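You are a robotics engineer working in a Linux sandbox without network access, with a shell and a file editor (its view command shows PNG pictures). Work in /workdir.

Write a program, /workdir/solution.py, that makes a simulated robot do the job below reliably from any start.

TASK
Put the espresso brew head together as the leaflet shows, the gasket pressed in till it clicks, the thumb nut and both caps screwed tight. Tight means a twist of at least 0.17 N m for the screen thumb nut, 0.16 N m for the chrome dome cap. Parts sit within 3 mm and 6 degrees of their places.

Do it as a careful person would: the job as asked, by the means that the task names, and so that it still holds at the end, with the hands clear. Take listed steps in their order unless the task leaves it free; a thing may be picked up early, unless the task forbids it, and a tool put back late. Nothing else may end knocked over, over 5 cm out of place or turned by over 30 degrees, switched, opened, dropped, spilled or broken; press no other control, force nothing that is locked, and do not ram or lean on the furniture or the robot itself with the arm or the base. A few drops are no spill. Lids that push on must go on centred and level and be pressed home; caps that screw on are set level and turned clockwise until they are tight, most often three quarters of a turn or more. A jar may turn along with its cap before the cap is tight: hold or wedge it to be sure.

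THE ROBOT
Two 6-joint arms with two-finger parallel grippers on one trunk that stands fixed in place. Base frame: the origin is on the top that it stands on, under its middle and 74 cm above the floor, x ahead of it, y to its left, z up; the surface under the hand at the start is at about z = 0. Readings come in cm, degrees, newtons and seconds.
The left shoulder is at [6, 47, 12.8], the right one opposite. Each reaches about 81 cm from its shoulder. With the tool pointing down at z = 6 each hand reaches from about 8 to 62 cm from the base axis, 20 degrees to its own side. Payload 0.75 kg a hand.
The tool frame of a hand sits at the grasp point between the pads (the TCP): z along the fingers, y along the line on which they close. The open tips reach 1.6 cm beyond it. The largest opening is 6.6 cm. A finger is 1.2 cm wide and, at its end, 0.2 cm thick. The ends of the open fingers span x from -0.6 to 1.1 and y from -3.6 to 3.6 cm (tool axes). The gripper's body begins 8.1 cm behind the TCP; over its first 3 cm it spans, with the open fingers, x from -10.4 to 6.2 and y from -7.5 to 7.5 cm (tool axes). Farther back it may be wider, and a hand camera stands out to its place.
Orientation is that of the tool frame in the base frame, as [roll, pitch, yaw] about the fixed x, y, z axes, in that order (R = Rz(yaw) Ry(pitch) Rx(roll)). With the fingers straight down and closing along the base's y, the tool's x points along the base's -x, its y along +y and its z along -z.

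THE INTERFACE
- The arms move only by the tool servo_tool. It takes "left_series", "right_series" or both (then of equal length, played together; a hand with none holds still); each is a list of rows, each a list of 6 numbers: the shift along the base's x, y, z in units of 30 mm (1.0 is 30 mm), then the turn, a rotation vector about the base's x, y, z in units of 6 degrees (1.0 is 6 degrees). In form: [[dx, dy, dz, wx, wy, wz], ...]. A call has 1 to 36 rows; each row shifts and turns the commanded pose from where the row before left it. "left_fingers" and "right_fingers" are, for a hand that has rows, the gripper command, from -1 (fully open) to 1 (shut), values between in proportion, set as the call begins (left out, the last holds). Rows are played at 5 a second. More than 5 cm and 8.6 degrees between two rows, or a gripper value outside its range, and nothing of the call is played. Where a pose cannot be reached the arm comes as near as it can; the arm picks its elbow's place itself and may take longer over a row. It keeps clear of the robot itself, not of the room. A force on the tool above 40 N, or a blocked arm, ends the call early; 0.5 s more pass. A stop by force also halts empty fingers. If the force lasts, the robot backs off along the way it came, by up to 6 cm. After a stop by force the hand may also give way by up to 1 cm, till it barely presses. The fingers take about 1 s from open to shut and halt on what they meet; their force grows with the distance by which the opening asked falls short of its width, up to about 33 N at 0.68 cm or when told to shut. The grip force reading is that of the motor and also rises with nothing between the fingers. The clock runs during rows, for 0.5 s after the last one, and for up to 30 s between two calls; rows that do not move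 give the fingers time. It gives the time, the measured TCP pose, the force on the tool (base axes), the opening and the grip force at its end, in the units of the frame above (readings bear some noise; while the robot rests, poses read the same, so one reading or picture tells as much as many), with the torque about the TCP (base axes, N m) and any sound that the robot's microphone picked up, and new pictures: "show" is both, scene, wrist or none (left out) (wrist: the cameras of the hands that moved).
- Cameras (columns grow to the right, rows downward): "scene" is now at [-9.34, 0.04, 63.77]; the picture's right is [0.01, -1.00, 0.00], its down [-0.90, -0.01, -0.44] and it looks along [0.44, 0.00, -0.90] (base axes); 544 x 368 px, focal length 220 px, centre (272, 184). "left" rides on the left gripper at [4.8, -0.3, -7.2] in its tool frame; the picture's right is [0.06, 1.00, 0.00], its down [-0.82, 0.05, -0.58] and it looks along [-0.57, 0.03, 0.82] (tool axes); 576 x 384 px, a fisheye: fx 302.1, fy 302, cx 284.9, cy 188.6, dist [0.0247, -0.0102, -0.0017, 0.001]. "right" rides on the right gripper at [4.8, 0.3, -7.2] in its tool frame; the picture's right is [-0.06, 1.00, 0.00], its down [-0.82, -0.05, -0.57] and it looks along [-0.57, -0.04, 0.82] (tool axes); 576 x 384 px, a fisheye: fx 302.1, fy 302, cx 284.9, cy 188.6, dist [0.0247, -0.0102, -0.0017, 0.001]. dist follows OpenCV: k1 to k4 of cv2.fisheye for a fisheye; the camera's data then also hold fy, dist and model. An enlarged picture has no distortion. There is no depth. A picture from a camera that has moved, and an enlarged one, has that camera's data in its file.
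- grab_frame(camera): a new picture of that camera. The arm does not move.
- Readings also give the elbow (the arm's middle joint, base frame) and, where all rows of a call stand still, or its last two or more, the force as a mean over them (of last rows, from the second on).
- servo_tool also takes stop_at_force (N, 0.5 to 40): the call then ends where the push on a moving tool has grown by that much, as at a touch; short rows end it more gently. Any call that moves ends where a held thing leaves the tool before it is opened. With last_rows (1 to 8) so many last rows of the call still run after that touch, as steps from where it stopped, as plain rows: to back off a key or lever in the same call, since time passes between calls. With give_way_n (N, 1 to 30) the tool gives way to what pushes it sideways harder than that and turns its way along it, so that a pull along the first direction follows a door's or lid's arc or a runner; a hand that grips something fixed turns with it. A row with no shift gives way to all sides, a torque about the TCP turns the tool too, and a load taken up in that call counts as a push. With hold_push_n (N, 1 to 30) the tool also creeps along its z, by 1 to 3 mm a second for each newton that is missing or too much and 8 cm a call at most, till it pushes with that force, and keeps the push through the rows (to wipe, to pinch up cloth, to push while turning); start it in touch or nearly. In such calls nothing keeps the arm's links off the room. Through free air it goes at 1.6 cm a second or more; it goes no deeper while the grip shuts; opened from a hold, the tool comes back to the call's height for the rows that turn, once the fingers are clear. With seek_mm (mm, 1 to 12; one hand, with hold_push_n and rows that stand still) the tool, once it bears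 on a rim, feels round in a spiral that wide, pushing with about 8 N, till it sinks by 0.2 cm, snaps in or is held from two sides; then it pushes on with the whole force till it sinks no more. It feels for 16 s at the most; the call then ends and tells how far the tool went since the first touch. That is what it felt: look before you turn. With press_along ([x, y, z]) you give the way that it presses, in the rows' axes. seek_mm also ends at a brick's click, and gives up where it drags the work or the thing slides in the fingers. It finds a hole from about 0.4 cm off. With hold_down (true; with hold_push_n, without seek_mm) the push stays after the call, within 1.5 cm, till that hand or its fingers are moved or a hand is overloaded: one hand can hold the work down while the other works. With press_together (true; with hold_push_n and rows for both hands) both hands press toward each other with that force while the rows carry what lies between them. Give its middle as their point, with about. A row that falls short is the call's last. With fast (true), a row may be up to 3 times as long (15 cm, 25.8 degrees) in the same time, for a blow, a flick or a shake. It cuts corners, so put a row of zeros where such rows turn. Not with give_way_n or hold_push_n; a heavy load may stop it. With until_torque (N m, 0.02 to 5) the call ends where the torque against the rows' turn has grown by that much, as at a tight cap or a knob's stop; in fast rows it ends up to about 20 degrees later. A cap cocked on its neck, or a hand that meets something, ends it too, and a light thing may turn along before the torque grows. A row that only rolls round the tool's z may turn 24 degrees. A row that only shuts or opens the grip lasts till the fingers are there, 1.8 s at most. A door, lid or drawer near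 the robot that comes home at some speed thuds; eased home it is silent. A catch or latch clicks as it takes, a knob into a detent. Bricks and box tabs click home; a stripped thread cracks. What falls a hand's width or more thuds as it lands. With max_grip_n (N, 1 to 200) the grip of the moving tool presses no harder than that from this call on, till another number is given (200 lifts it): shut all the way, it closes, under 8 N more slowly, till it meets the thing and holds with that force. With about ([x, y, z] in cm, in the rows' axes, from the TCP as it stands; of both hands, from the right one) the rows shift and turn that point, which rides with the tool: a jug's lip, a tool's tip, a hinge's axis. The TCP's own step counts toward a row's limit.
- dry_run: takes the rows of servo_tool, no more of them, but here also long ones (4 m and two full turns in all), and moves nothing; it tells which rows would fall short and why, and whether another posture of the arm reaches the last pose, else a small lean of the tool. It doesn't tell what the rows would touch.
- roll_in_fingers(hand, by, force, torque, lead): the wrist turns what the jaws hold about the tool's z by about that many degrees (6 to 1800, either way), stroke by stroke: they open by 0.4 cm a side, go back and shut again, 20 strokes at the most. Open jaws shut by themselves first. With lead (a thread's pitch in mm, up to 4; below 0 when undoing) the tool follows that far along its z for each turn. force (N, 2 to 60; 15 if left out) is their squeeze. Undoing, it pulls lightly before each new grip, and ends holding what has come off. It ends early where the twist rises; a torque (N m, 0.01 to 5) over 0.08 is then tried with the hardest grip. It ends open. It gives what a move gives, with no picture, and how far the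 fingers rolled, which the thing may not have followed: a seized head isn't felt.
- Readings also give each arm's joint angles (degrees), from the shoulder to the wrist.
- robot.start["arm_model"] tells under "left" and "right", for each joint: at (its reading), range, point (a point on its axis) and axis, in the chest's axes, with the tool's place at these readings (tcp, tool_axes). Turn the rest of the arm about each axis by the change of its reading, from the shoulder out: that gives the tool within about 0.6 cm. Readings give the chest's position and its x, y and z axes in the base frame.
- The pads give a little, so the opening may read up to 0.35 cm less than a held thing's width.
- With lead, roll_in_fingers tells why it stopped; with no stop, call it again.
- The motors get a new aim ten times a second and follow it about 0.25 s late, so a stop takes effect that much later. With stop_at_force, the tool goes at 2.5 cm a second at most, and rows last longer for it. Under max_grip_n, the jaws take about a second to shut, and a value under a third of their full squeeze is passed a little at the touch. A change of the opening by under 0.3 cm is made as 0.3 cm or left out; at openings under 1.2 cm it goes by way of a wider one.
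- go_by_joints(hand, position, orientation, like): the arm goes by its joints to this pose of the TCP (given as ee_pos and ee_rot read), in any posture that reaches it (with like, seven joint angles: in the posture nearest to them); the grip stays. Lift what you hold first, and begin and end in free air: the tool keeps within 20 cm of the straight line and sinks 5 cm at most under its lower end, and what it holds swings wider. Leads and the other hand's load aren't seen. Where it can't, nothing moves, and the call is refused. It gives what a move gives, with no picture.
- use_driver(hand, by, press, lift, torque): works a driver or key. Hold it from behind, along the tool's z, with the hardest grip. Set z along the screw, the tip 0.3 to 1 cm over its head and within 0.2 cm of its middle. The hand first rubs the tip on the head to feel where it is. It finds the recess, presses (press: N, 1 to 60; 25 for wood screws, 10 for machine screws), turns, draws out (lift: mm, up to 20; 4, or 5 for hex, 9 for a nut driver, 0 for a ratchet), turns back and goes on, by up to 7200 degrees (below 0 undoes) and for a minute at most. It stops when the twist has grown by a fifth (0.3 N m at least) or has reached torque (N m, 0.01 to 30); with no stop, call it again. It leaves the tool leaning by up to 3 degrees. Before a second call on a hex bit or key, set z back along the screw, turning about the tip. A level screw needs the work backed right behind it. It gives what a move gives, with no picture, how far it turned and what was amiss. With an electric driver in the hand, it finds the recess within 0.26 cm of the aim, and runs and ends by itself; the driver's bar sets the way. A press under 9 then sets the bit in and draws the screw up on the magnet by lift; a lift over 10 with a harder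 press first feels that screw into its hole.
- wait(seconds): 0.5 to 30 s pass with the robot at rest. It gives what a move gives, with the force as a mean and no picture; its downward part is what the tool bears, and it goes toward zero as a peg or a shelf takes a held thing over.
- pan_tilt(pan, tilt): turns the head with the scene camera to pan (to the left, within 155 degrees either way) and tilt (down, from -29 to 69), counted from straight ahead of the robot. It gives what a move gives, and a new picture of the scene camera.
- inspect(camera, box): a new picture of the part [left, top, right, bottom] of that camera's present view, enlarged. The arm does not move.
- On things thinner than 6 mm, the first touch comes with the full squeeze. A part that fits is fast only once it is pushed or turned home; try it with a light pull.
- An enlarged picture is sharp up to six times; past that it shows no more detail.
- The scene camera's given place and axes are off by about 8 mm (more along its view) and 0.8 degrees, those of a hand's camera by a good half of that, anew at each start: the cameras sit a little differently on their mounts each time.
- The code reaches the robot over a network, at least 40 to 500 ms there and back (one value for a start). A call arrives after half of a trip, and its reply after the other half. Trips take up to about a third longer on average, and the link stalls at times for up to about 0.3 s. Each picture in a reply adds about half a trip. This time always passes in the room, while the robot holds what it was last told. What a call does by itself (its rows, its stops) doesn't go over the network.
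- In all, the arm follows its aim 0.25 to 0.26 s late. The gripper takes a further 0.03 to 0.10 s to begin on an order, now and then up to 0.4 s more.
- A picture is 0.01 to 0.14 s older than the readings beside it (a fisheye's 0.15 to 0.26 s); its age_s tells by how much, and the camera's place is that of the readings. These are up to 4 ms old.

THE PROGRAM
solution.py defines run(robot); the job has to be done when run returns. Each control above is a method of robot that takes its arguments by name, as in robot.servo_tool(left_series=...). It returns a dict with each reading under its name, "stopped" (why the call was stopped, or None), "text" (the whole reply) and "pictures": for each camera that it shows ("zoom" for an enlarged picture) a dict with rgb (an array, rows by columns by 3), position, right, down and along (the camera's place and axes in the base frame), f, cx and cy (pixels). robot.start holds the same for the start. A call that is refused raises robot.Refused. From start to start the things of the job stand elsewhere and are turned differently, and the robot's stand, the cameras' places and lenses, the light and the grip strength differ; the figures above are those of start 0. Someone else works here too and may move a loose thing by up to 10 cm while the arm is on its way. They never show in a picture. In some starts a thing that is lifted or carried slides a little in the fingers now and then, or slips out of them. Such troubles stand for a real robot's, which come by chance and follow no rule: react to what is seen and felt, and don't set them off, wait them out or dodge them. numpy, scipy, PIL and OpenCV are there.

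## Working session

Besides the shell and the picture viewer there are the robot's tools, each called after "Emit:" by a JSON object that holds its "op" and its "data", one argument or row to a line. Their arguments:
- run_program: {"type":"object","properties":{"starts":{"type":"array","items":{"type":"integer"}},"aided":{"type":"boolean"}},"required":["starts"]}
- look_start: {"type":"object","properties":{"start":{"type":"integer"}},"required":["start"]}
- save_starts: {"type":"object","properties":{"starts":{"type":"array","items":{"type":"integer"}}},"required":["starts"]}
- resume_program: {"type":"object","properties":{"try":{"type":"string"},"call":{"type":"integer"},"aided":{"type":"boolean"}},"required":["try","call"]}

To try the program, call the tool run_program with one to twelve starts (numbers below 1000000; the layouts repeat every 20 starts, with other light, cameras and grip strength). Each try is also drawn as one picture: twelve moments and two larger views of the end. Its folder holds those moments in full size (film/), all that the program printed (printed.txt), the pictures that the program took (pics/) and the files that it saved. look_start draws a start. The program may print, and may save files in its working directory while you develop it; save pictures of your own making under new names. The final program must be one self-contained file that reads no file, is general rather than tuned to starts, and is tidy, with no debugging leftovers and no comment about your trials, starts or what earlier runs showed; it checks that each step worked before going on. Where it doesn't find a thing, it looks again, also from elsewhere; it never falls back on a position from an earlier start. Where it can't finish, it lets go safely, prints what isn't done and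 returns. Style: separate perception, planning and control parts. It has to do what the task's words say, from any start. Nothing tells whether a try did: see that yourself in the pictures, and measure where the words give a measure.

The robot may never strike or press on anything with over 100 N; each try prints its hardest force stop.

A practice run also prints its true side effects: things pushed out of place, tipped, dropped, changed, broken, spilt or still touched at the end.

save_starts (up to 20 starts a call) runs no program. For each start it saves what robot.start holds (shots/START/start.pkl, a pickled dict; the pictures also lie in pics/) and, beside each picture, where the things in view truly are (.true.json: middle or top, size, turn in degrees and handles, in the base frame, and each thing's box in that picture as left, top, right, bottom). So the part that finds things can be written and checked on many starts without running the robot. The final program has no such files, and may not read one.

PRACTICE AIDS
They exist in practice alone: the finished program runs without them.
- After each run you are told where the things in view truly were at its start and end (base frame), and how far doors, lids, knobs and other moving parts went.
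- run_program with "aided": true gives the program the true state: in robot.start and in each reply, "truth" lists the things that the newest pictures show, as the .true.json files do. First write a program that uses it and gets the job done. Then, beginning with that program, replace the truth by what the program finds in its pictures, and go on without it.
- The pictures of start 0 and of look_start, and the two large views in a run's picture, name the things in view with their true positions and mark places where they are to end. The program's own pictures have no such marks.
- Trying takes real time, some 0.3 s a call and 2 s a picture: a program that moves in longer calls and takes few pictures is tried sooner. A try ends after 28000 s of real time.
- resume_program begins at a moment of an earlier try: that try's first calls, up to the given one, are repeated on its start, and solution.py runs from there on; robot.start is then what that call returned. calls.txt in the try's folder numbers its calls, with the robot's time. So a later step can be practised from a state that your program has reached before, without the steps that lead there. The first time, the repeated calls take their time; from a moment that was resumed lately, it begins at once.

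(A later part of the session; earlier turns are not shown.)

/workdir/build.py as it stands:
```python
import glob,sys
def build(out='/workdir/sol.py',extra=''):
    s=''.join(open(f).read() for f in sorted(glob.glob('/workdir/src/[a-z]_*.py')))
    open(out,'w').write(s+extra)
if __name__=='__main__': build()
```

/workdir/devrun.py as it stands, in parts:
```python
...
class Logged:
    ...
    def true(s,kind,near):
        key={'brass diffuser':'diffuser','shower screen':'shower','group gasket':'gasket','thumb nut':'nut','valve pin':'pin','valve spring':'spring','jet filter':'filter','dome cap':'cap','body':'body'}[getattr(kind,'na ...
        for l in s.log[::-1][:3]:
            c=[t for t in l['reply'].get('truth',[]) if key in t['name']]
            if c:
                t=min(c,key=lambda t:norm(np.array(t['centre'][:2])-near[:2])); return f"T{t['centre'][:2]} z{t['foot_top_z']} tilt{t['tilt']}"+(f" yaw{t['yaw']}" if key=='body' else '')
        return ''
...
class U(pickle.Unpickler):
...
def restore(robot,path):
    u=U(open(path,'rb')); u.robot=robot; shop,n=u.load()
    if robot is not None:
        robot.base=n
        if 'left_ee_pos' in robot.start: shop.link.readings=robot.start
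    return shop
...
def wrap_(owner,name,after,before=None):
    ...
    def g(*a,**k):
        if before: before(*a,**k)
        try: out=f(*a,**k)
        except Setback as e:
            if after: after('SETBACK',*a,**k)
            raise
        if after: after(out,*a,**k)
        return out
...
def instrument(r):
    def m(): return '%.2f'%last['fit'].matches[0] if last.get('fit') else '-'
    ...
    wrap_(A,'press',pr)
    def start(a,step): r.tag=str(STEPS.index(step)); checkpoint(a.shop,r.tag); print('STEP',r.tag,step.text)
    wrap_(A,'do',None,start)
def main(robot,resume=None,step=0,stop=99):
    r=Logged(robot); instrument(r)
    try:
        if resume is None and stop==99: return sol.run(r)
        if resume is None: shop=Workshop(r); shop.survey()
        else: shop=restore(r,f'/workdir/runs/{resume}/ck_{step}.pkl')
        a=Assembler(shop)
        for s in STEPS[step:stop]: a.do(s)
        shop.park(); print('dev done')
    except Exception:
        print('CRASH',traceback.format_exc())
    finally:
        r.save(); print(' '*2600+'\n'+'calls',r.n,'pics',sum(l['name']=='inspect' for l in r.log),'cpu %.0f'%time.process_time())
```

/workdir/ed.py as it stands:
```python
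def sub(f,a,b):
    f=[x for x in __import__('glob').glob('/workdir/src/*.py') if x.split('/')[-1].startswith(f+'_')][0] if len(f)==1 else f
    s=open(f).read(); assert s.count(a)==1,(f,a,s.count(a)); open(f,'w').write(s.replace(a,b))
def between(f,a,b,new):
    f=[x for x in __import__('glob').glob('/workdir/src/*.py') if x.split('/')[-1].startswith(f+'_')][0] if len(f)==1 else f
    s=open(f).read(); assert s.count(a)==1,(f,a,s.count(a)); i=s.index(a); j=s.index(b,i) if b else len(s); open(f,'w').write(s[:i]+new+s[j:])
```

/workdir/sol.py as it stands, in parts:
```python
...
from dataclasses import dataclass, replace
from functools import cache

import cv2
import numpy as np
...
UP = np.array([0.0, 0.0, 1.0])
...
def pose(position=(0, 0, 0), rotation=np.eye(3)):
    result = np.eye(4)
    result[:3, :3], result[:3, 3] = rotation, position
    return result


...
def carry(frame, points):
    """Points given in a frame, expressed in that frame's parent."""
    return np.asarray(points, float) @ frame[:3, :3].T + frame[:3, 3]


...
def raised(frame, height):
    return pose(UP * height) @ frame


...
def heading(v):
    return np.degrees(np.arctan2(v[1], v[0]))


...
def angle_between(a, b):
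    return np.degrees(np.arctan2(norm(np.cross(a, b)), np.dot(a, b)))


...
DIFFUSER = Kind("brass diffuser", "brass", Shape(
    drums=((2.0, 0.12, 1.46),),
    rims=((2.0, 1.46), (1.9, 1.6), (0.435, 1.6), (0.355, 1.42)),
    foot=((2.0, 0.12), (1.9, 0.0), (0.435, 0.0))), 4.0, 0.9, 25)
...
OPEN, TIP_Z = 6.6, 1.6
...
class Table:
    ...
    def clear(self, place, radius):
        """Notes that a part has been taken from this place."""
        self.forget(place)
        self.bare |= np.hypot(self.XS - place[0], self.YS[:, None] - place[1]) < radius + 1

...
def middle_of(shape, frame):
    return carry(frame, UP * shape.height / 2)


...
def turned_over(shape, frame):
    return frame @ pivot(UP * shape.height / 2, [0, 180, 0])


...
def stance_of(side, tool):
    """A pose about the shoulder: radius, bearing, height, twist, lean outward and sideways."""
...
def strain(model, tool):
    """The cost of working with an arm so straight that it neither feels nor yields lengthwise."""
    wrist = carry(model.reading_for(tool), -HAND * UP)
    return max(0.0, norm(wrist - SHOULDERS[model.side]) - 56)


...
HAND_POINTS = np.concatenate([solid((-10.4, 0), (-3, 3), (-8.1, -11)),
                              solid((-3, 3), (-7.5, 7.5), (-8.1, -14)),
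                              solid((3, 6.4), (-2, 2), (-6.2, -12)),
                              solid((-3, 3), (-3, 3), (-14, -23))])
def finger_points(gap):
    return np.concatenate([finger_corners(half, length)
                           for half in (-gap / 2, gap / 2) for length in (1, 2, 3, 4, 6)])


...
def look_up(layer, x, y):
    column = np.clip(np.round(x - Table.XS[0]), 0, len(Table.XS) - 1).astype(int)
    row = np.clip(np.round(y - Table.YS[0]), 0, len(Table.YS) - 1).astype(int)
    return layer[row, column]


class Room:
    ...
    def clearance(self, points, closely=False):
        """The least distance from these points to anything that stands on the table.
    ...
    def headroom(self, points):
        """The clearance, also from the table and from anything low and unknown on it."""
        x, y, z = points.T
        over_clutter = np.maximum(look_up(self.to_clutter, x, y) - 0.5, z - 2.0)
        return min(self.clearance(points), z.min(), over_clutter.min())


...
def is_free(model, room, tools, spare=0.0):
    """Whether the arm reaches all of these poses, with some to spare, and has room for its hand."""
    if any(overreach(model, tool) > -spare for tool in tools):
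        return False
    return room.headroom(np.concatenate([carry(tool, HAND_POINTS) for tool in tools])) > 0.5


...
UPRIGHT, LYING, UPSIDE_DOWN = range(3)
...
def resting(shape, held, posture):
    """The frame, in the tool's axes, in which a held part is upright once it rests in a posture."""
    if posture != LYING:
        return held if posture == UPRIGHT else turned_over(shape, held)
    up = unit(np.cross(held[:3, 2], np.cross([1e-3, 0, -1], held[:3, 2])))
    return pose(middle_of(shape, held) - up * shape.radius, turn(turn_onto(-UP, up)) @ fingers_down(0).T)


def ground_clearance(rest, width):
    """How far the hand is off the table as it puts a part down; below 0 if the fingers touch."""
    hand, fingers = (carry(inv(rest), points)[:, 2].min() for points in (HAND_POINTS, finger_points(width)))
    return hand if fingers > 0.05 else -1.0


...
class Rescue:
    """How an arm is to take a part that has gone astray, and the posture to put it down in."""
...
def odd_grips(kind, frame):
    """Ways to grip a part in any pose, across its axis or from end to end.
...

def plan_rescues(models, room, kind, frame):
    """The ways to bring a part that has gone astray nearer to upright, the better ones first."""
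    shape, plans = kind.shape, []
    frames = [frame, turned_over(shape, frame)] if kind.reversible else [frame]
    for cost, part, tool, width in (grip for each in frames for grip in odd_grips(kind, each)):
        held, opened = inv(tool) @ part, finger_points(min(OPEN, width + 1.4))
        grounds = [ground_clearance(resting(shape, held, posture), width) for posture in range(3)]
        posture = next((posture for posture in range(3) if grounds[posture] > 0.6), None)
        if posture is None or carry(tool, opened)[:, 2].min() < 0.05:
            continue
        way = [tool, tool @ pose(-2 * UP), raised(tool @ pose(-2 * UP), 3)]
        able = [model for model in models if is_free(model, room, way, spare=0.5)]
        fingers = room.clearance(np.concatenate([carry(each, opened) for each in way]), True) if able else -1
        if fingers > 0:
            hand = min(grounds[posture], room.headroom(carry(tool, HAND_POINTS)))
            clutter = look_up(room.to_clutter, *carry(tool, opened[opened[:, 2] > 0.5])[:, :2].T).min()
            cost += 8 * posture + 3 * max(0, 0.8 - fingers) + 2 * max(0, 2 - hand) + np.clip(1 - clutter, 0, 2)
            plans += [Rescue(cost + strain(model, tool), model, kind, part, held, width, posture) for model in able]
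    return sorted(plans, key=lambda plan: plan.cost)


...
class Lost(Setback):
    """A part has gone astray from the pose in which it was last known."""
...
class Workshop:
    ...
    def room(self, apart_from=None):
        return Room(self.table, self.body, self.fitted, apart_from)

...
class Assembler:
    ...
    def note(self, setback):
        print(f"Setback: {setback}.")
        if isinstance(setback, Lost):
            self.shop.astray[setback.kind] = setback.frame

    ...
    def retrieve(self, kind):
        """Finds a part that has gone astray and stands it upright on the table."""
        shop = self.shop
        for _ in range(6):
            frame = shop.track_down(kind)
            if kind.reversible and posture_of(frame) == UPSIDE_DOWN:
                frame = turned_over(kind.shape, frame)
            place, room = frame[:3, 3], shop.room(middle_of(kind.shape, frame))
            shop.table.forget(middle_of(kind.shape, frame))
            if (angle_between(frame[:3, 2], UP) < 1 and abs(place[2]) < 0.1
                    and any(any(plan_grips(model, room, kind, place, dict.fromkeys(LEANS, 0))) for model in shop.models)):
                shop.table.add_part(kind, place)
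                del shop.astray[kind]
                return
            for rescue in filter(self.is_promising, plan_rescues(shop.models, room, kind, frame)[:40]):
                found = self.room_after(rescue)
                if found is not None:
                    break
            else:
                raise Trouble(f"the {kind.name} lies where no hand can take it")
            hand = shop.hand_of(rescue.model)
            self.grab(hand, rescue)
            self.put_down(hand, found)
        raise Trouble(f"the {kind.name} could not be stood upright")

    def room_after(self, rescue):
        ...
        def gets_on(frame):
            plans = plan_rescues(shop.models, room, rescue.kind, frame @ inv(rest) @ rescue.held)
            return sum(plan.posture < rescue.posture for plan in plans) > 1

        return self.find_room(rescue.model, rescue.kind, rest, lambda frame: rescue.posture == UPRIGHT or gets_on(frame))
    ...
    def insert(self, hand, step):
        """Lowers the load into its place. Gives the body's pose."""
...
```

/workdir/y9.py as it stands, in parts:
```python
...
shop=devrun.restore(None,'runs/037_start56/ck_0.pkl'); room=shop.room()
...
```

```bash
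cd /workdir; cat src/e_astray.py; grep -v '^ *$' runs/037_start56/printed.txt | cut -c1-220 | head -40
```

```text
# ======================================================================================
# Perception: parts that have gone astray and may lie any way up
# ======================================================================================

# A look is a pair of a view and its camera's pose.


def middle_of(shape, frame):
    return carry(frame, UP * shape.height / 2)


def aimed(shape, frame, axis):
    """A round thing's pose, turned about its middle till its axis has a given direction."""
    return pivot(middle_of(shape, frame), turn_onto(frame[:3, 2], axis + 1e-5)) @ frame


def turned_over(shape, frame):
    return frame @ pivot(UP * shape.height / 2, [0, 180, 0])


def floor_under(point, body):
    """The height of the table, or of the board where a point is over it."""
    return BOARD_TOP * (np.abs(carry(inv(body), flat(point))) < BOARD).all()


def hide_brew_head(view, frame, fitted):
    for low, high in BODY_BOXES:
        view.cover(carry(frame, box_corners(*zip(low, high)) + [[0, 0, BOARD_TOP], [0, 0, 0]] * 4), 0.1)
    for place, radius, top in body_posts(fitted):
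        rims = np.concatenate([round_edge(radius, z)[::4, 0] for z in (BOARD_TOP, top)])
        view.cover(carry(frame, flat(place) + rims), 0.1)


def suspects_in(view, camera, kind, body):
    """The blobs on the table and the board, as (middle, how like the part in size and colour)."""
    tint, bare = tints(view)
    usual = kind.shape.radius * (2 * kind.shape.radius + kind.shape.height)
    for mask in (~bare, stands_out(tint, bare)):
        for hull, colour in blobs_in(view, mask, tint):
            ray = camera[:3, :3] @ view.rays(centre_of(hull))
            if unit(ray)[2] < -0.5:
                floor = floor_under(camera[:3, 3] + ray * (BOARD_TOP - camera[2, 3]) / ray[2], body)
                depth = (floor + 1.1 - camera[2, 3]) / ray[2]
                size = cv2.contourArea(hull) * (depth / view.focal) ** 2 / usual
                likeness = np.exp(-np.log(size) ** 2) * (1.0 if colour == kind.colour else 0.25)
                yield camera[:3, 3] + ray * depth, likeness


def gather(suspects):
    """Joins the suspects that lie together, as (middle, summed likeness)."""
    groups = []
    for point, likeness in sorted(suspects, key=lambda suspect: -suspect[1]):
        near = [group for group in groups if norm(group[0][0] - point) < 2.2]
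        if near:
            near[0].append((point, likeness))
        elif likeness > 0.05:
            groups.append([(point, likeness)])
    return [(np.average(points, axis=0, weights=weights), sum(weights))
            for points, weights in (zip(*group) for group in groups)]


def band(view, frame, shape, margin):
    """Evenly spaced pixels round a thing's silhouette, a margin outside it or (negative) inside."""
    drums = [(radius + margin, low - margin, top + margin) for radius, low, top in shape.drums]
    hull = silhouette(view, frame, drums)[:, 0]
    hull = np.r_[hull, hull[:1]]
    way = np.r_[0, np.cumsum(norm(np.diff(hull, axis=0), axis=1))]
    return np.float32([np.interp(np.linspace(0, way[-1], 30), way, each) for each in hull.T]).T


def grain_outline(shape, eye):
    """The lines along which a part shows edges: its outline, its ribs and a coil's turns."""
    radius, bottom, top = shape.drums[0]
    lines = [round_outline(replace(shape, wire=0.0), eye)]
    if shape.wire:
        rings = np.concatenate([round_edge(*rim) for rim in shape.rims])
        shown = rings[:, 2] @ unit(eye) > 0.7 * norm(unit(eye)[:2])
        lines = [rings[shown | (np.abs(rings[:, 0, 2] - shape.height * (eye[2] > 0)) < 0.1)]]
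    for side in (towards(heading(eye) + angle) for angle in (-50, -25, 0, 25, 50) if shape.ribbed):
        count = int(20 * norm(unit(eye)[:2]) ** 2)
        lines.append(straight_edge(radius * side + UP * (bottom + 0.3), radius * side + UP * (top - 0.3), side, count))
    return np.concatenate(lines)


class Scan:
    """Scores a round part's poses in one look, for all offsets of its middle from a point."""

    STEP, BLUR = 0.14, 0.07

    def __init__(self, look, shape, middle, offsets):
        (self.view, self.camera), self.shape = look, shape
        seen = carry(inv(self.camera), middle)
        size, pixel = self.view.focal / seen[2], self.view.pixels(seen)
        moved = (self.view.pixels(carry(inv(self.camera), middle + offsets)) - pixel) / size
        self.steps = np.arange(-np.abs(moved).max(), np.abs(moved).max() + self.STEP, self.STEP)
        self.cells = np.round((moved - self.steps[0]) / self.STEP).astype(int) @ [1, len(self.steps)]
        self.shifts = np.float32(size * square_grid(self.steps))
        extent = size * (self.steps[-1] + shape.radius + shape.height / 2)
        blur = 0.04 if shape.wire else self.BLUR
        self.grain = Grain(self.view, pixel - extent, pixel + extent, blur * size, shape.wire > 0)
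        solid = np.float32(stands_out(*tints(self.view)) * self.view.free)
        self.solid = cv2.GaussianBlur(solid, (0, 0), self.BLUR * size)

    def scores(self, frame):
        """Edges have to run along the part's outline, and the background has to end there."""
        seen = inv(self.camera) @ frame
        outline = grain_outline(self.shape, inv(seen)[:3, 3])
        inside, outside = (band(self.view, seen, self.shape, margin) + self.shifts[:, None]
                           for margin in (-0.15, 0.25))
        scores = (self.grain.along(seen, outline[::len(outline) // 90 + 1], self.shifts)
                  + 0.5 * (self.view.sample(inside, self.solid) - self.view.sample(outside, self.solid)).mean(1))
        return cv2.dilate(scores.reshape(len(self.steps), -1), np.ones((3, 3))).ravel()[self.cells]


class Finder:
    """Finds a round part's pose near a guess, in one or more close looks."""

    def __init__(self, looks, shape, guess, reach, heights):
        self.looks, self.shape, self.guess = looks, shape, guess
        self.offsets = box_corners(*[np.arange(-reach, reach, 0.15)] * 2, heights)
        self.scans = [Scan(look, self.shape, middle_of(shape, guess), self.offsets) for look in looks]

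    def rough(self, axes):
        """For each direction of the axis, the best score and pose; the best first."""
        found = []
        for axis in axes:
            frame = aimed(self.shape, self.guess, axis)
            scores = np.mean([scan.scores(frame) for scan in self.scans], axis=0)
            found.append((scores.max(), pose(self.offsets[scores.argmax()]) @ frame))
        return sorted(found, key=lambda each: -each[0])

    def fine(self, frame, spread):
        """Fits a rough pose to the edges in all looks. Gives the mean match and the pose."""
        floor = np.diag(np.square([0.08, 0.08, 0.08, 0.5, 0.5, 0.5]))
        for _ in range(2):
            fits = [fit_part(view, inv(camera) @ frame, self.shape, 0.3, spread) for view, camera in self.looks]
            weights = [fit.matches[0] ** 2 * inv(inv(fit.information + 1e-3 * np.eye(6)) + floor) for fit in fits]
            steps = [step_between(np.eye(4), inv(frame) @ camera @ fit.frame)
                     for fit, (_, camera) in zip(fits, self.looks)]
            step = np.linalg.solve(sum(weights) + np.diag(0.2 / np.square(spread)),
                                   sum(weight @ each for weight, each in zip(weights, steps)))
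            frame = frame @ stepped(np.eye(4), step)
        return np.mean([fit.matches[0] for fit in fits]), frame


def marks_agree(look, kind, frame):
    """Whether the end that faces the camera is marked as it should be: from -1 to 1.

    The diffuser has eight holes in its top only, and only the filter's top is blue.
    """
    (view, camera), height = look, kind.shape.height
    seen = fit_part(view, inv(camera) @ frame, kind.shape, 0.3, [0.2, 0.2, 0.2, 2, 2, 0.01]).frame
    facing = unit(inv(seen)[:3, 3] - UP * height / 2)[2]
    if kind is FILTER:
        end = round_edge(0.15, height - 0.4 if facing > 0 else 0.4)[:, 0]
        blue = view.sample(view.pixels(carry(seen, end)), tints(view)[0])[:, 1].mean()
        return np.sign(facing) * np.sign(blue - 0.25)
    ring = round_edge(1.15, height * (facing > 0))[:, 0]
    light = np.log(view.sample(view.pixels(carry(seen, ring)))[:, 0] + 12)
    waves = np.abs(np.fft.rfft(light)) / len(light)
    return facing * np.sign(waves[8] - 0.02 - waves[[6, 7, 9, 10]].mean()) * (abs(facing) > 0.3)


def find_any_way_up(looks, kind, middle, expected):
    """The score and the pose of a part near a point. expected is its likelier axis."""
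    shape = kind.shape
    finder = Finder(looks, shape, pose(middle - UP * shape.height / 2), 1.8, np.arange(-1.0, 1.6, 0.25))
    heights = np.linspace(-1, 1, 110)
    axes = [np.sqrt(1 - z * z) * towards(137.5 * k) + z * UP for k, z in enumerate(heights)]
    leads = []
    for _, frame in finder.rough(axes + [towards(yaw) for yaw in range(0, 360, 10)]):
        if len(leads) < 3 and all(abs(frame[:3, 2] @ lead[:3, 2]) < 0.9 for lead in leads):
            leads.append(frame)
    found = []
    for lead in leads + [turned_over(shape, lead) for lead in leads]:
        near = [lead[:3, :3] @ unit(UP + slope * towards(yaw))
                for slope in (0.1, 0.22) for yaw in range(0, 360, 45)]
        score, frame = finder.rough([lead[:3, 2], *near])[0]
        match, frame = finder.fine(frame, [0.3, 0.3, 0.3, 6, 6, 0.01])
        marks = np.mean([marks_agree(look, kind, frame) for look in looks]) if kind in (DIFFUSER, FILTER) else 0
        found.append((score + match + 0.2 * marks + 0.03 * frame[:3, 2] @ expected, frame))
    return max(found, key=lambda each: each[0])


def come_to_rest(kind, frame, body):
    """A pose made exact where the part plainly stands or lies on the table or the board."""
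    shape, axis = kind.shape, frame[:3, 2]
    floor = floor_under(middle_of(shape, frame), body)
    for resting in (UP, -UP, unit(unit(flat(axis)) - kind.droop * UP)):
        if angle_between(axis, resting) < 12:
            level = aimed(shape, frame, resting)
            rims = np.concatenate([round_edge(*rim)[:, 0] for rim in shape.rims + shape.foot])
            height = carry(level, rims)[:, 2].min() - floor
            if abs(height) < 0.8:
                return raised(level, -height)
    return frame
   !! call 1 play<follow<survey<run ['left hand out of reach, approached as far as the arm can: row 3 (row 3: joint 5 at its end (1 is at the shoulder); short by 1.1 cm and 0.0 degrees)']
== CK 0 call 56 t 93.4 cpu 10
STEP 0 diffuser on the stud
 57 take right brass diffuser [19.5   2.52  0.  ]  twist 0 lean 0 cost 0.0
  62 part 0.91 [19.57  2.05 -0.3 ] T[19.1, 1.8] z[0.0, 1.6] tilt0
  65 part 0.89 [19.59  1.96 -0.29] T[19.1, 1.8] z[0.0, 1.6] tilt0
  73 load 0.83 gap 3.89 top [ 0.25 -0.02  0.8 ] axis [0.1 0.1] foot [19.67  1.96 -0.29] T[19.2, 1.8] z[0.0, 1.6] tilt0
   !! call 75 play<follow<travel<hover ['heard: thud', 'stopped in row 12 (right hand): the held thing left the tool; the commanded pose is now the measured one']
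diffuser on the stud: the brass diffuser has gone astray
  75 SEARCH brass diffuser [31.54 -9.88 15.64]
Stopped at 'diffuser on the stud': no brass diffuser was found within reach.
Not done: diffuser on the stud; screen on the stud; gasket round the screen; thumb nut on the stud; pin into the middle port; spring over the pin; filter into the end port; cap on the middle port; cap on the end port
calls 125 pics 31 cpu 17
```

```bash
cd /workdir; cat src/d_find.py
```

```text
# ======================================================================================
# Perception: finding the fingers, the body and the parts
# ======================================================================================


def find_tips(view, mount, gap):
    """The point between the open fingers' tips in the camera's axes, or None."""
    outline = finger_outline(gap)
    fit = fit_outlines(view, inv(mount), lambda eye, reach: [(outline, blackness if reach > 3 else None)],
                       (45, 25, 12, 6, 3, 2), [0.5] * 6)
    return carry(fit.frame, UP * TIP_Z) if fit.matches[0] > 0.8 else None


def seen_from_above(view, camera, height, xs, ys, layer):
    """A layer of the picture mapped on a level plane, and where the picture shows that plane."""
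    points = carry(inv(camera), np.stack(np.broadcast_arrays(xs[None], ys[:, None], height), -1))
    pixels = view.pixels(points)
    return view.sample(pixels, layer), view.shows(pixels) & (points[..., 2] > 1)


def spot_board(view, camera):
    """The best match of a wooden rectangle on the teal table: its score and its pose."""
    cell = 0.75
    xs, ys = np.arange(-15, 75, cell), np.arange(-55, 55, cell)
    red, green, blue = np.moveaxis(np.log(view.image + 10), -1, 0)
    wood = (red - green > 0.12) & (green - blue > 0.2) & (green > np.log(55))
    teal = red - green < -0.08
    layers, shown = seen_from_above(view, camera, BOARD[2], xs, ys,
                                    np.dstack([wood, teal]).astype(np.float32))
    wood, teal = np.moveaxis(layers * shown[..., None], -1, 0)
    grid = np.stack(np.meshgrid(*[np.arange(-24, 25) * cell] * 2), -1)
    best = (0.0, np.eye(4))
    for yaw in range(0, 180, 10):
        outside = (np.abs(grid @ turn(UP * yaw)[:2, :2]) - BOARD[:2]).max(-1)
        board, border = ((band / band.sum()).astype(np.float32) for band in
                         ((-4 < outside) & (outside < -0.5), (1 < outside) & (outside < 4)))
        score = (np.clip(cv2.filter2D(wood - teal, -1, board), 0, 1)
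                 * np.clip(cv2.filter2D(teal - wood, -1, border), 0, 1))
        row, column = np.unravel_index(score.argmax(), score.shape)
        if score.max() > best[0]:
            best = (score.max(), pose((xs[column], ys[row], 0), turn(UP * yaw)))
    return best


def fit_body(view, guess, spread, reaches, fitted=(), start=None):
    """Fits the board's edges and, in the narrower searches, the brew head's."""
    def outlines(eye, reach):
        found = [(board_outline(eye), woodiness if reach > 3 else None)]
        return found + [(body_outline(eye, fitted), None)] if reach <= 6 else found

    return fit_outlines(view, guess, outlines, reaches, spread, start)


def refind_body(view, guess, fitted=(), spread=(2, 2, 2, 3, 3, 3)):
    """Fits the body from a guess that is a few cm off at most. Gives None if it does not fit."""
    board = fit_body(view, guess, spread, (30, 15, 8)).frame
    slid, _ = slide_into_place(view, board, body_outline(inv(board)[:3, 3], fitted), 1.5)
    fit = max((fit_body(view, guess, spread, (6, 6, 4, 3, 2, 1.5, 1.5), fitted, start)
               for start in (guess, board, slid)), key=lambda each: sum(each.matches))
    (board, head), counts = fit.matches, fit.counts
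    good = head > 0.72 or (head > 0.5 and board > 0.8) or (head > 0.6 and (board > 0.55 or counts[0] < 30))
    return fit if good and counts[1] > 100 else None


def find_body(view, camera, fitted=()):
    """Finds and fits the body anywhere in a picture, or gives None."""
    score, rough = spot_board(view, camera)
    if score < 0.15:
        return None
    board = fit_body(view, inv(camera) @ rough, [4, 4, 4, 6, 6, 10], (60, 40, 25, 15)).frame
    return refind_body(view, board, fitted) or refind_body(view, board @ pivot(UP, UP * 180), fitted)


def fit_part(view, guess, shape, reach, spread, others=()):
    """Fits a round part that is up to reach cm from the guess, across the line of sight.

    others are the round things that may hide some of it, placed from its foot.
    """
    def outlines(eye, _):
        return [(unhidden(round_outline(shape, eye), eye, others), None)]

    start, _ = slide_into_place(view, guess, outlines(inv(guess)[:3, 3], 0)[0][0], reach)
    size = view.focal / guess[2, 3]
    reaches = [max(1.5, size * cm) for cm in (0.12, 0.08, 0.05, 0.035, 0.035)]
    return fit_outlines(view, guess, outlines, reaches, spread, start)


def fit_load(view, mount, kind, held, fresh):
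    """Fits a part in the fingers, from its last known pose in the tool's axes.

    Fresh from the table, its height is known. Later it may have slid along the fingers.
    """
    shape = kind.shape
    if fresh:       # the fingers have centred it
        held = pose((0, kind.axis[1] - carry(held, UP * shape.height)[1], 0)) @ held
    if shape.wire:
        spread = [0.2, 0.01, 0.01, 0.3, 0.5, 0.01] if fresh else [0.04, 0.01, 0.4, 0.3, 0.5, 0.01]
    else:
        spread = [0.2, 0.1, 0.1, 2, 2, 0.01] if fresh else [0.15, 0.1, 0.3, 2, 4, 0.01]
    fit = fit_part(view, inv(mount) @ held, shape, 0.4, spread)
    if not fresh and fit.matches[0] < 0.6:
        slid = [fit_part(view, inv(mount) @ held @ pose(UP * z), shape, 0.5, spread) for z in (-0.8, -0.4, 0.4)]
        best = max(slid, key=lambda each: each.matches[0])
        fit = best if best.matches[0] > fit.matches[0] + 0.15 else fit
    return fit


def tints(view):
    """Each pixel's colour (red and blue against green) less the table's there; and bare table."""
    logs = np.log(cv2.GaussianBlur(view.image, (0, 0), 0.8) + 12)
    tint = logs[..., [0, 2]] - logs[..., [1]]
    teal = (tint[..., 0] < -0.1) & (np.abs(tint[..., 1] + 0.07) < 0.2) & (view.image[..., 1] > 35)

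    def spread(layer):
        small = cv2.resize(layer.astype(np.float32), (48, 48), interpolation=cv2.INTER_AREA)
        return cv2.resize(cv2.GaussianBlur(small, (0, 0), 2.5), teal.shape[::-1])

    usual = np.median(tint[teal], axis=0) if teal.any() else np.array([-0.25, -0.07])
    table = (spread(tint * teal[..., None]) + 1e-3 * usual) / (spread(teal) + 1e-3)[..., None]
    return tint - table, (norm(tint - table, axis=-1) < 0.11) & (table[..., 0] < -0.1)


def stands_out(tint, bare):
    """The pixels that show neither the table nor wood."""
    hue = np.degrees(np.arctan2(tint[..., 1], tint[..., 0]))
    return (~bare & ((hue < -42) | (hue > -9))).astype(np.uint8)


def colour_of(tint):
    """Names the colour of a set of pixels."""
    red, blue = np.median(tint[norm(tint, axis=1) >= np.median(norm(tint, axis=1))], axis=0)
    if blue > 0.2 and red < 0.15:
        return "blue"
    if red > 0.85 and blue > -0.2:
        return "red"
    return "brass" if blue < -0.13 else "steel"


def overlap(a, b):
    return cv2.intersectConvexConvex(a, b)[0]


@dataclass
class Spot:
    """Something that may be a part of this kind, standing at this place on the table."""
    kind: Kind
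    place: np.ndarray
    score: float
    sharpness: float    # pixels per cm


def blobs_in(view, mask, tint):
    """The connected patches of a mask, as (convex outline, colour)."""
    mask = cv2.morphologyEx(mask.astype(np.uint8), cv2.MORPH_OPEN, np.ones((3, 3))) * view.free
    contours, links = cv2.findContours(mask, cv2.RETR_CCOMP, cv2.CHAIN_APPROX_SIMPLE)
    for contour, link in zip(contours, links[0] if contours else ()):
        hull = cv2.convexHull(contour)
        if link[3] < 0 and cv2.contourArea(hull) >= 25:
            inside = cv2.fillConvexPoly(np.zeros_like(mask), hull, 1) & mask
            yield hull.astype(np.float32), colour_of(tint[inside > 0])


def centre_of(hull):
    moments = cv2.moments(hull)
    return np.array([moments["m10"], moments["m01"]]) / moments["m00"]


def blobs_on_table(view, tint, bare):
    """What stands apart on the table, and what stands on it before something wooden."""
    blobs = list(blobs_in(view, ~bare, tint))
    for hull, colour in blobs_in(view, stands_out(tint, bare), tint):
        around = centre_of(hull) + 1.4 * (hull[:, 0] - centre_of(hull))
        alone = any(cv2.contourArea(other) < 6 * overlap(other, hull) for other, _ in blobs)
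        if not alone and view.sample(around, bare.astype(np.float32)).mean() > 0.3:
            blobs.append((hull, colour))
    return blobs


def spot_parts(view, camera, tint, bare):
    """For each blob on the table, its likeness to each kind of its colour."""
    spots = []
    for hull, colour in blobs_on_table(view, tint, bare):
        ray = camera[:3, :3] @ unit(view.rays(centre_of(hull)))
        for kind in (kind for kind in KINDS if kind.colour == colour and ray[2] < -0.5):
            radius, _, top = kind.shape.drums[-1]
            frame = inv(camera) @ pose(flat(camera[:3, 3] + ray * (0.8 * top - camera[2, 3]) / ray[2]))
            size = cv2.contourArea(hull) / (np.pi * (radius * view.focal / frame[2, 3]) ** 2)
            if 0.25 < size < 9 and view.shows(silhouette(view, frame, [(radius, top)])[:, 0]).mean() > 0.8:
                spots.append(liken(view, camera, frame, kind, hull))
    return spots


def liken(view, camera, frame, kind, blob):
    """Lays a kind's outline on a blob: its top must be filled, and nothing stand out beyond it."""
    radius, _, top = kind.shape.drums[-1]
    if kind.shape.wire:     # its edges are too faint from afar
        shift = centre_of(blob) - centre_of(silhouette(view, frame, kind.shape.drums))
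        frame, edges = pose((*shift * frame[2, 3] / view.focal, 0)) @ frame, 0.65
    else:
        frame, edges = slide_into_place(view, frame, round_outline(kind.shape, inv(frame)[:3, 3]), 0.8)
    face, whole = silhouette(view, frame, [(radius, top)]), silhouette(view, frame, kind.shape.drums)
    score = overlap(face, blob) / cv2.contourArea(face) * overlap(whole, blob) / cv2.contourArea(blob)
    centre = carry(camera @ frame, UP * top)
    ray = centre - camera[:3, 3]
    return Spot(kind, flat(centre + ray * (top - centre[2]) / ray[2]),
                score * max(edges, 0), view.focal / frame[2, 3])


class Table:
    """What the looks so far have shown of the table: where it is bare, and where parts stand."""

    XS, YS = np.arange(-25.0, 85.0), np.arange(-75.0, 76.0)

    def __init__(self):
        self.bare = np.zeros((len(self.YS), len(self.XS)), bool)
        self.spots = []

    def add_look(self, view, camera, body):
        tint, bare = tints(view)
        layer = bare.astype(np.float32)
        seen, shown = seen_from_above(view, camera, 0.0, self.XS, self.YS, layer)
        self.bare |= shown & (seen > 0.9)
        self.spots = [spot for spot in self.spots if not self._gone(spot, view, camera, layer)]
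        self.spots += [spot for spot in spot_parts(view, camera, tint, bare)
                       if (np.abs(carry(inv(body), spot.place)) > BOARD).any()]

    @staticmethod
    def _gone(spot, view, camera, bare):
        around = np.concatenate([round_edge(r, spot.kind.shape.height)[:, 0] for r in (0.4, 1.0, 2.4)])
        points = carry(inv(camera), spot.place + around)
        pixels = view.pixels(points)
        sharp = view.focal / max(points[:, 2].max(), 1.0) > 0.7 * spot.sharpness
        return sharp and view.shows(pixels).all() and view.sample(pixels, bare).mean() > 0.99

    def forget(self, place, kinds=KINDS):
        self.spots = [spot for spot in self.spots
                      if spot.kind not in kinds or norm(flat(spot.place - place)) > 2.5]

    def add_part(self, kind, place):
        self.spots.append(Spot(kind, flat(place), 1.0, 25.0))

    def clear(self, place, radius):
        """Notes that a part has been taken from this place."""
        self.forget(place)
        self.bare |= np.hypot(self.XS - place[0], self.YS[:, None] - place[1]) < radius + 1

    def bareness(self, place):
        """How much of the table close round a place has been seen bare."""
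        near = np.hypot(self.XS - place[0], self.YS[:, None] - place[1]) < 1.6
        return self.bare[near].sum() / max(near.sum(), 1)

    def clusters(self):
        """The spots, grouped by place, each group with its sharpest first."""
        groups = []
        for spot in sorted(self.spots, key=lambda spot: -spot.sharpness * spot.score):
            near = [group for group in groups if norm(group[0].place - spot.place) < 2.5]
            if near:
                near[0].append(spot)
            else:
                groups.append([spot])
        return groups

    def assign(self, kinds):
        """The likeliest place for each of these parts, or None where there is none."""
        groups = self.clusters()
        support = np.zeros((len(kinds), len(groups) + len(kinds)))
        for row, kind in enumerate(kinds):
            for column, group in enumerate(groups):
                support[row, column] = sum(spot.score ** 3 * spot.sharpness
                                           for spot in group if spot.kind == kind)
        _, columns = linear_sum_assignment(np.sqrt(support), maximize=True)
        return [next(spot.place for spot in groups[column] if spot.kind == kind)
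                if support[row, column] > 0.3 else None
                for row, (kind, column) in enumerate(zip(kinds, columns))]
```

```bash
cd /workdir; cat > /tmp/e.py <<'EOF'
from ed import *
between('g','def plan_rescues(models, room, kind, frame):',None,'''def plan_rescues(models, room, kind, frame, worst=UPSIDE_DOWN):
    """The ways to take a part that has gone astray and put it down in a posture, at worst this one."""
    shape = kind.shape
    frames = [frame, turned_over(shape, frame)] if kind.reversible else [frame]
    for cost, part, tool, width in (grip for each in frames for grip in odd_grips(kind, each)):
        held, opened = inv(tool) @ part, finger_points(min(OPEN, width + 1.4))
        grounds = [ground_clearance(resting(shape, held, posture), width) for posture in range(worst + 1)]
        posture = next((posture for posture, ground in enumerate(grounds) if ground > 0.6), None)
        if posture is None or carry(tool, opened)[:, 2].min() < 0.05:
            continue
        way = [tool, tool @ pose(-2 * UP), raised(tool @ pose(-2 * UP), 3)]
        fingers = room.clearance(np.concatenate([carry(each, opened) for each in way]), closely=True)
        hand = min(grounds[posture], room.headroom(carry(tool, HAND_POINTS)))
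        clutter = look_up(room.to_clutter, *carry(tool, opened[opened[:, 2] > 0.5])[:, :2].T).min()
        cost += 8 * posture + 3 * max(0, 0.8 - fingers) + 2 * max(0, 2 - hand) + np.clip(1 - clutter, 0, 2)
        for model in models if fingers > 0 and hand > 0.5 else ():
            if is_free(model, room, way, spare=0.5):
                yield Rescue(cost + strain(model, tool), model, kind, part, held, width, posture)
''')
sub('j','''            for rescue in filter(self.is_promising, plan_rescues(shop.models, room, kind, frame)[:40]):
''','''            rescues = sorted(plan_rescues(shop.models, room, kind, frame), key=lambda plan: plan.cost)
            for rescue in filter(self.is_promising, rescues[:40]):
''')
sub('j','''            plans = plan_rescues(shop.models, room, rescue.kind, frame @ inv(rest) @ rescue.held)
            return sum(plan.posture < rescue.posture for plan in plans) > 1
''','''            part = frame @ inv(rest) @ rescue.held
            return len(list(islice(plan_rescues(shop.models, room, rescue.kind, part, rescue.posture - 1), 3))) > 2
''')
sub('a','from functools import cache\n','from functools import cache\nfrom itertools import islice\n')
sub('devrun.py',"""    if robot is not None:
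        robot.base=n""","""    shop.__dict__.setdefault('astray',{}); shop.__dict__.setdefault('missed',[])
    if robot is not None:
        robot.base=n""")
sub('devrun.py',"""    def start(a,step):""","""    def fr(kind,f): return 'None' if f is None else '%s tilt %.0f yaw %.0f'%(middle_of(kind.shape,f),angle_between(f[:3,2],UP),heading(f[:3,2]))
    wrap_(W,'suspects',lambda o,w,kind,near,whole:print('  %d suspects'%r.n,whole,o))
    wrap_(W,'examine',lambda o,w,kind,point:print('  %d examine'%r.n,point,'%.2f'%o[0],fr(kind,o[1]),r.true(kind,point),'cpu %.0f'%time.process_time()))
    wrap_(W,'track_down',lambda o,w,kind:print('  %d TRACKED'%r.n,kind.name,fr(kind,o)))
    wrap_(W,'see_stray',lambda o,w,h,kind,f,reach:print('  %d stray'%r.n,m(),fr(kind,o),r.true(kind,f[:3,3])))
    wrap_(A,'grab',lambda o,a,h,g:print(' %d grabbed'%r.n,o,'gap',h.gap),lambda a,h,g:print(' %d grab'%r.n,h.side,g.kind.name,'cost %.1f width %.1f -> posture %d'%(g.cost,g.width,g.posture),'stance',stance_of(h.side,g.tool()),'cpu %.0f'%time.process_time()))
    def start(a,step):""")
sub('devrun.py',"""            if after: after('SETBACK',*a,**k)
""","""            print('   setback in',name,':',e)
""")
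sub('devrun.py',"""z{t['foot_top_z']} tilt{t['tilt']}"+(f" yaw{t['yaw']}" if key=='body' else '')""","""z{t['foot_top_z']} tilt{t['tilt']}"+(f" yaw{t['yaw']}" if key=='body' or t['tilt']>5 else '')""")
sub('devrun.py',"def main(robot,resume=None,step=0,stop=99):","def main(robot,resume=None,step=0,stop=99,prepare=None):")
sub('devrun.py',"""        a=Assembler(shop)
""","""        a=Assembler(shop)
        if prepare: prepare(r,shop,a)
""")
EOF
PYTHONPATH=. python3 /tmp/e.py && python3 build.py && cat > solution.py <<'EOF'
import sys; sys.path.insert(0,'/workdir')
import devrun
from sol import *
def prepare(r,shop,a):
    h=shop.hands[1]; shop.at_work=h; r.base=75
    for x in shop.hands: x.command=x.reading
    shop.table.clear(np.array([19.5,2.5,0]),2.0)
    a.note(Lost(DIFFUSER,pose(h.tool[:3,3])))
def run(robot): devrun.main(robot,'037_start56',0,1,prepare)
EOF
cat y9.py | head -30
```

```text
from lab import *
import devrun
shop=devrun.restore(None,'runs/037_start56/ck_0.pkl'); room=shop.room()
def show(kind,frame):
    t=time.time(); P=plan_rescues(shop.models,shop.room(middle_of(kind.shape,frame)),kind,frame); t=time.time()-t
    p=P[0] if P else None
    print(kind.name[-6:],'t%.0f d%.0f'%(angle_between(frame[:3,2],UP),heading(frame[:3,2])),'%.1fs'%t,[sum(x.posture==k for x in P) for k in range(3)],*(('cost %.1f'%p.cost,p.model.side,stance_of(p.model.side,p.tool()).round(0),'ground %.1f %.1f'%(ground_clearance(resting(kind.shape,p.held,p.posture),p.width),carry(p.tool(),HAND_POINTS)[:,2].min())) if p else ()))
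for kind in KINDS:
    for axis in(-UP,towards(0),towards(90),towards(200)):
        f=aimed(kind.shape,pose((35,20,0)),axis); f=come_to_rest(kind,raised(f,(kind.shape.radius-kind.shape.height/2) if abs(axis[2])<.5 else 0),shop.body); show(kind,f)
show(DIFFUSER,pose((27.7,-6.1,1.8)))
```

Emit:
{"op": "resume_program", "data": {
  "try": "037_start56",
  "call": 75,
  "aided": true
}}

```text
start 56: the program ran to its end; ended at 584 s after 261 calls; force stops 0; side effects: none; picture: runs/038_start56/film.png
truly, at the start (base frame, cm): brew head body middle [32.4, -5.3, 4.1], turned 75.0 degrees; brass diffuser middle [19.1, 1.8, 0.8], turned -168.0 degrees; shower screen middle [25.4, 13.1, 0.6], turned 45.0 degrees; brass valve pin middle [21.0, -35.1, 2.0], turned 129.0 degrees; valve spring middle [11.4, -23.1, 1.2], turned 157.0 degrees; blue jet filter middle [42.6, -21.3, 2.0], turned 150.0 degrees; group gasket middle [25.7, 28.5, 0.8], turned -144.0 degrees; screen thumb nut middle [14.7, 15.4, 0.7], turned 31.0 degrees; chrome dome cap middle [26.8, -29.6, 1.7], turned 168.0 degrees; chrome dome cap middle [32.6, -37.3, 1.7], turned -24.0 degrees; leaflet middle [56.3, -8.6, 13.3], turned -90.0 degrees
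truly, at the end (base frame, cm): brew head body middle [32.4, -5.3, 4.1], turned 75.0 degrees; brass diffuser middle [31.0, -10.5, 6.0], turned 110.0 degrees; shower screen middle [25.4, 13.1, 0.6], turned 45.0 degrees; brass valve pin middle [21.0, -35.1, 2.0], turned 129.0 degrees; valve spring middle [11.4, -23.1, 1.2], turned 157.0 degrees; blue jet filter middle [42.6, -21.3, 2.0], turned 150.0 degrees; group gasket middle [25.7, 28.5, 0.8], turned -144.0 degrees; screen thumb nut middle [14.7, 15.4, 0.7], turned 31.0 degrees; chrome dome cap middle [26.8, -29.6, 1.7], turned 168.0 degrees; chrome dome cap middle [32.6, -37.3, 1.7], turned -24.0 degrees
                                                                                                                                                                                                                                                                                                                                                                                                                                                                                                                                                                                                                                                                                                                                                                                                                                                                                                                                                                                                                                                                                                                                                                                                                                                                                                                                                                                                                                                                                                                                                                                                                                                                                                                                                                                                  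                                                                                                                                                                                                                                                                                                                                                                                                                                                                                                                                                                                                                                                                                                                                                                        
calls 336 pics 46 cpu 62
```

```bash
cd /workdir; grep -v '^ *$' runs/038_start56/printed.txt | cut -c1-220 | head -70
```

```text
Setback: the brass diffuser has gone astray.
== CK 0 call 75 t 123.5 cpu 0
STEP 0 diffuser on the stud
  90 suspects False [array([27.9 , -5.55,  2.9 ]), array([ 16.1 , -41.57,   1.1 ]), array([5.92, 2.62, 1.1 ])]
  105 examine [27.9  -5.55  2.9 ] 2.16 [28.14 -5.8   2.4 ] tilt 0 yaw -170 T[27.7, -6.1] z[1.8, 3.4] tilt0 cpu 10
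  105 TRACKED brass diffuser [28.14 -5.8   2.6 ] tilt 0 yaw 45
 109 grab left brass diffuser cost 2.9 width 4.0 -> posture 0 stance [ 57.17 -67.33   4.18  40.99  12.08  10.49] cpu 13
  113 stray 0.78 [28.16 -5.57  2.45] tilt 0 yaw 79 T[27.7, -6.1] z[1.8, 3.4] tilt0
  116 stray 0.74 [28.18 -5.54  2.47] tilt 0 yaw -70 T[27.7, -6.1] z[1.8, 3.4] tilt0
   setback in grab : the arm does not get there
Setback: the arm does not get there.
  143 suspects False [array([27.93, -5.52,  2.9 ]), array([5.86, 2.81, 1.1 ]), array([ 16.24, -41.65,   1.1 ])]
  158 examine [27.93 -5.52  2.9 ] 2.17 [28.13 -5.8   2.4 ] tilt 0 yaw -162 T[27.7, -6.1] z[1.8, 3.4] tilt0 cpu 25
  158 TRACKED brass diffuser [28.13 -5.8   2.6 ] tilt 0 yaw 45
 162 grab left brass diffuser cost 2.9 width 4.0 -> posture 0 stance [ 57.16 -67.34   4.18  41.    12.08  10.5 ] cpu 28
  166 stray 0.82 [28.18 -5.59  2.47] tilt 0 yaw 109 T[27.7, -6.1] z[1.8, 3.4] tilt0
  169 stray 0.76 [28.16 -5.55  2.48] tilt 0 yaw 98 T[27.7, -6.1] z[1.8, 3.4] tilt0
 177 grabbed None gap 3.94
  180 load 0.77 gap 3.94 top [0.13 0.01 0.75] axis [-15.9  -0. ] foot [30.84 44.95  3.21] T[31.3, 44.6] z[3.2, 4.9] tilt0
  186 lowered left 0.64 miss [-0.04  0.03] push 3.3
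 188 PUT DOWN left [30.27 44.99  5.92]
  203 suspects False [array([31.25, 45.18,  1.1 ]), array([35.31,  7.81,  1.29])]
  219 examine [31.25 45.18  1.1 ] 2.39 [31.06 45.02  0.72] tilt 0 yaw -169 T[31.4, 44.6] z[0.0, 1.6] tilt0 cpu 36
  219 TRACKED brass diffuser [31.06 45.02  0.8 ] tilt 0 yaw 45
 220 take left brass diffuser [31.06 45.02  0.  ] RELAY twist 0 lean 0 cost 5.0
  225 part 0.86 [31.12 44.96 -0.05] T[31.4, 44.6] z[0.0, 1.6] tilt0
  228 part 0.90 [31.08 44.99  0.02] T[31.4, 44.6] z[0.0, 1.6] tilt0
  232 load 0.91 gap 3.94 top [0.19 0.02 0.49] axis [0.6 0.2] foot [31.05 44.97  0.05] T[31.4, 44.6] z[0.0, 1.6] tilt0
   !! call 235 play<follow<travel<put_down ['stopped in row 4 (left hand): the held thing left the tool; the commanded pose is now the measured one']
   setback in put_down : the arm did not get there
Setback: the arm did not get there.
   setback in put_down : the brass diffuser has gone astray
Setback: the brass diffuser has gone astray.
  252 suspects False [array([30.92, 45.22,  1.1 ]), array([35.52,  7.79,  1.28])]
  268 examine [30.92 45.22  1.1 ] 2.39 [30.7  45.02  0.71] tilt 0 yaw -165 T[31.1, 44.6] z[0.0, 1.6] tilt0 cpu 51
  268 TRACKED brass diffuser [30.7  45.02  0.8 ] tilt 0 yaw 45
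 269 take left brass diffuser [30.7  45.02  0.  ] RELAY twist 0 lean 0 cost 5.0
  274 part 0.82 [30.75 44.96 -0.05] T[31.1, 44.6] z[0.0, 1.6] tilt0
  277 part 0.91 [30.72 45.    0.03] T[31.1, 44.6] z[0.0, 1.6] tilt0
  281 load 0.90 gap 3.92 top [0.2  0.02 0.53] axis [ 0.5 -0. ] foot [30.72 45.    0.02] T[31.1, 44.6] z[0.0, 1.6] tilt0
  285 load 0.93 gap 3.92 top [0.2  0.02 0.53] axis [0.8 0.4] foot [19.14  1.34  3.27] T[18.7, 0.9] z[3.4, 5.0] tilt1
  291 lowered left 0.48 miss [-0.03  0.1 ] push 5.1
 294 PUT DOWN left [18.86  1.17  6.08]
 297 take right brass diffuser [19.03  0.89 -0.  ]  twist 0 lean 0 cost 0.0
  302 part 0.93 [19.04  0.66 -0.25] T[18.6, 0.4] z[0.0, 1.6] tilt0
  305 part 0.91 [19.08  0.59 -0.29] T[18.6, 0.4] z[0.0, 1.6] tilt0
  308 load 0.93 gap 3.94 top [ 0.29 -0.02  0.74] axis [-0.2  0.3] foot [19.2   0.55 -0.27] T[18.7, 0.4] z[0.0, 1.6] tilt0
  311 load 0.86 gap 3.94 top [ 0.29 -0.02  0.73] axis [-0.2  0.1] foot [ 31.36 -10.02  10.33] T[31.0, -10.3] z[10.5, 12.1] tilt0
  312 body [0.87 0.85] [119, 684] [32.79 -4.95 -0.01] yaw 75.8 tilt 0.3 T[32.4, -5.3] z[0.0, 8.1] tilt0 yaw75.0
  329 lowered left -0.12 miss [-0.03  0.03] push 1.2
  333 body [0.85 0.85] [131, 900] [32.79 -4.95 -0.03] yaw 75.9 tilt 0.2 T[32.4, -5.3] z[0.0, 8.1] tilt0 yaw75.0
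  334 onbody 0.80 [ 0.07 -0.02 -0.15] at 5.20 tilt 0.7 T[31.0, -10.5] z[5.2, 6.8] tilt0
dev done
calls 336 pics 46 cpu 62
```

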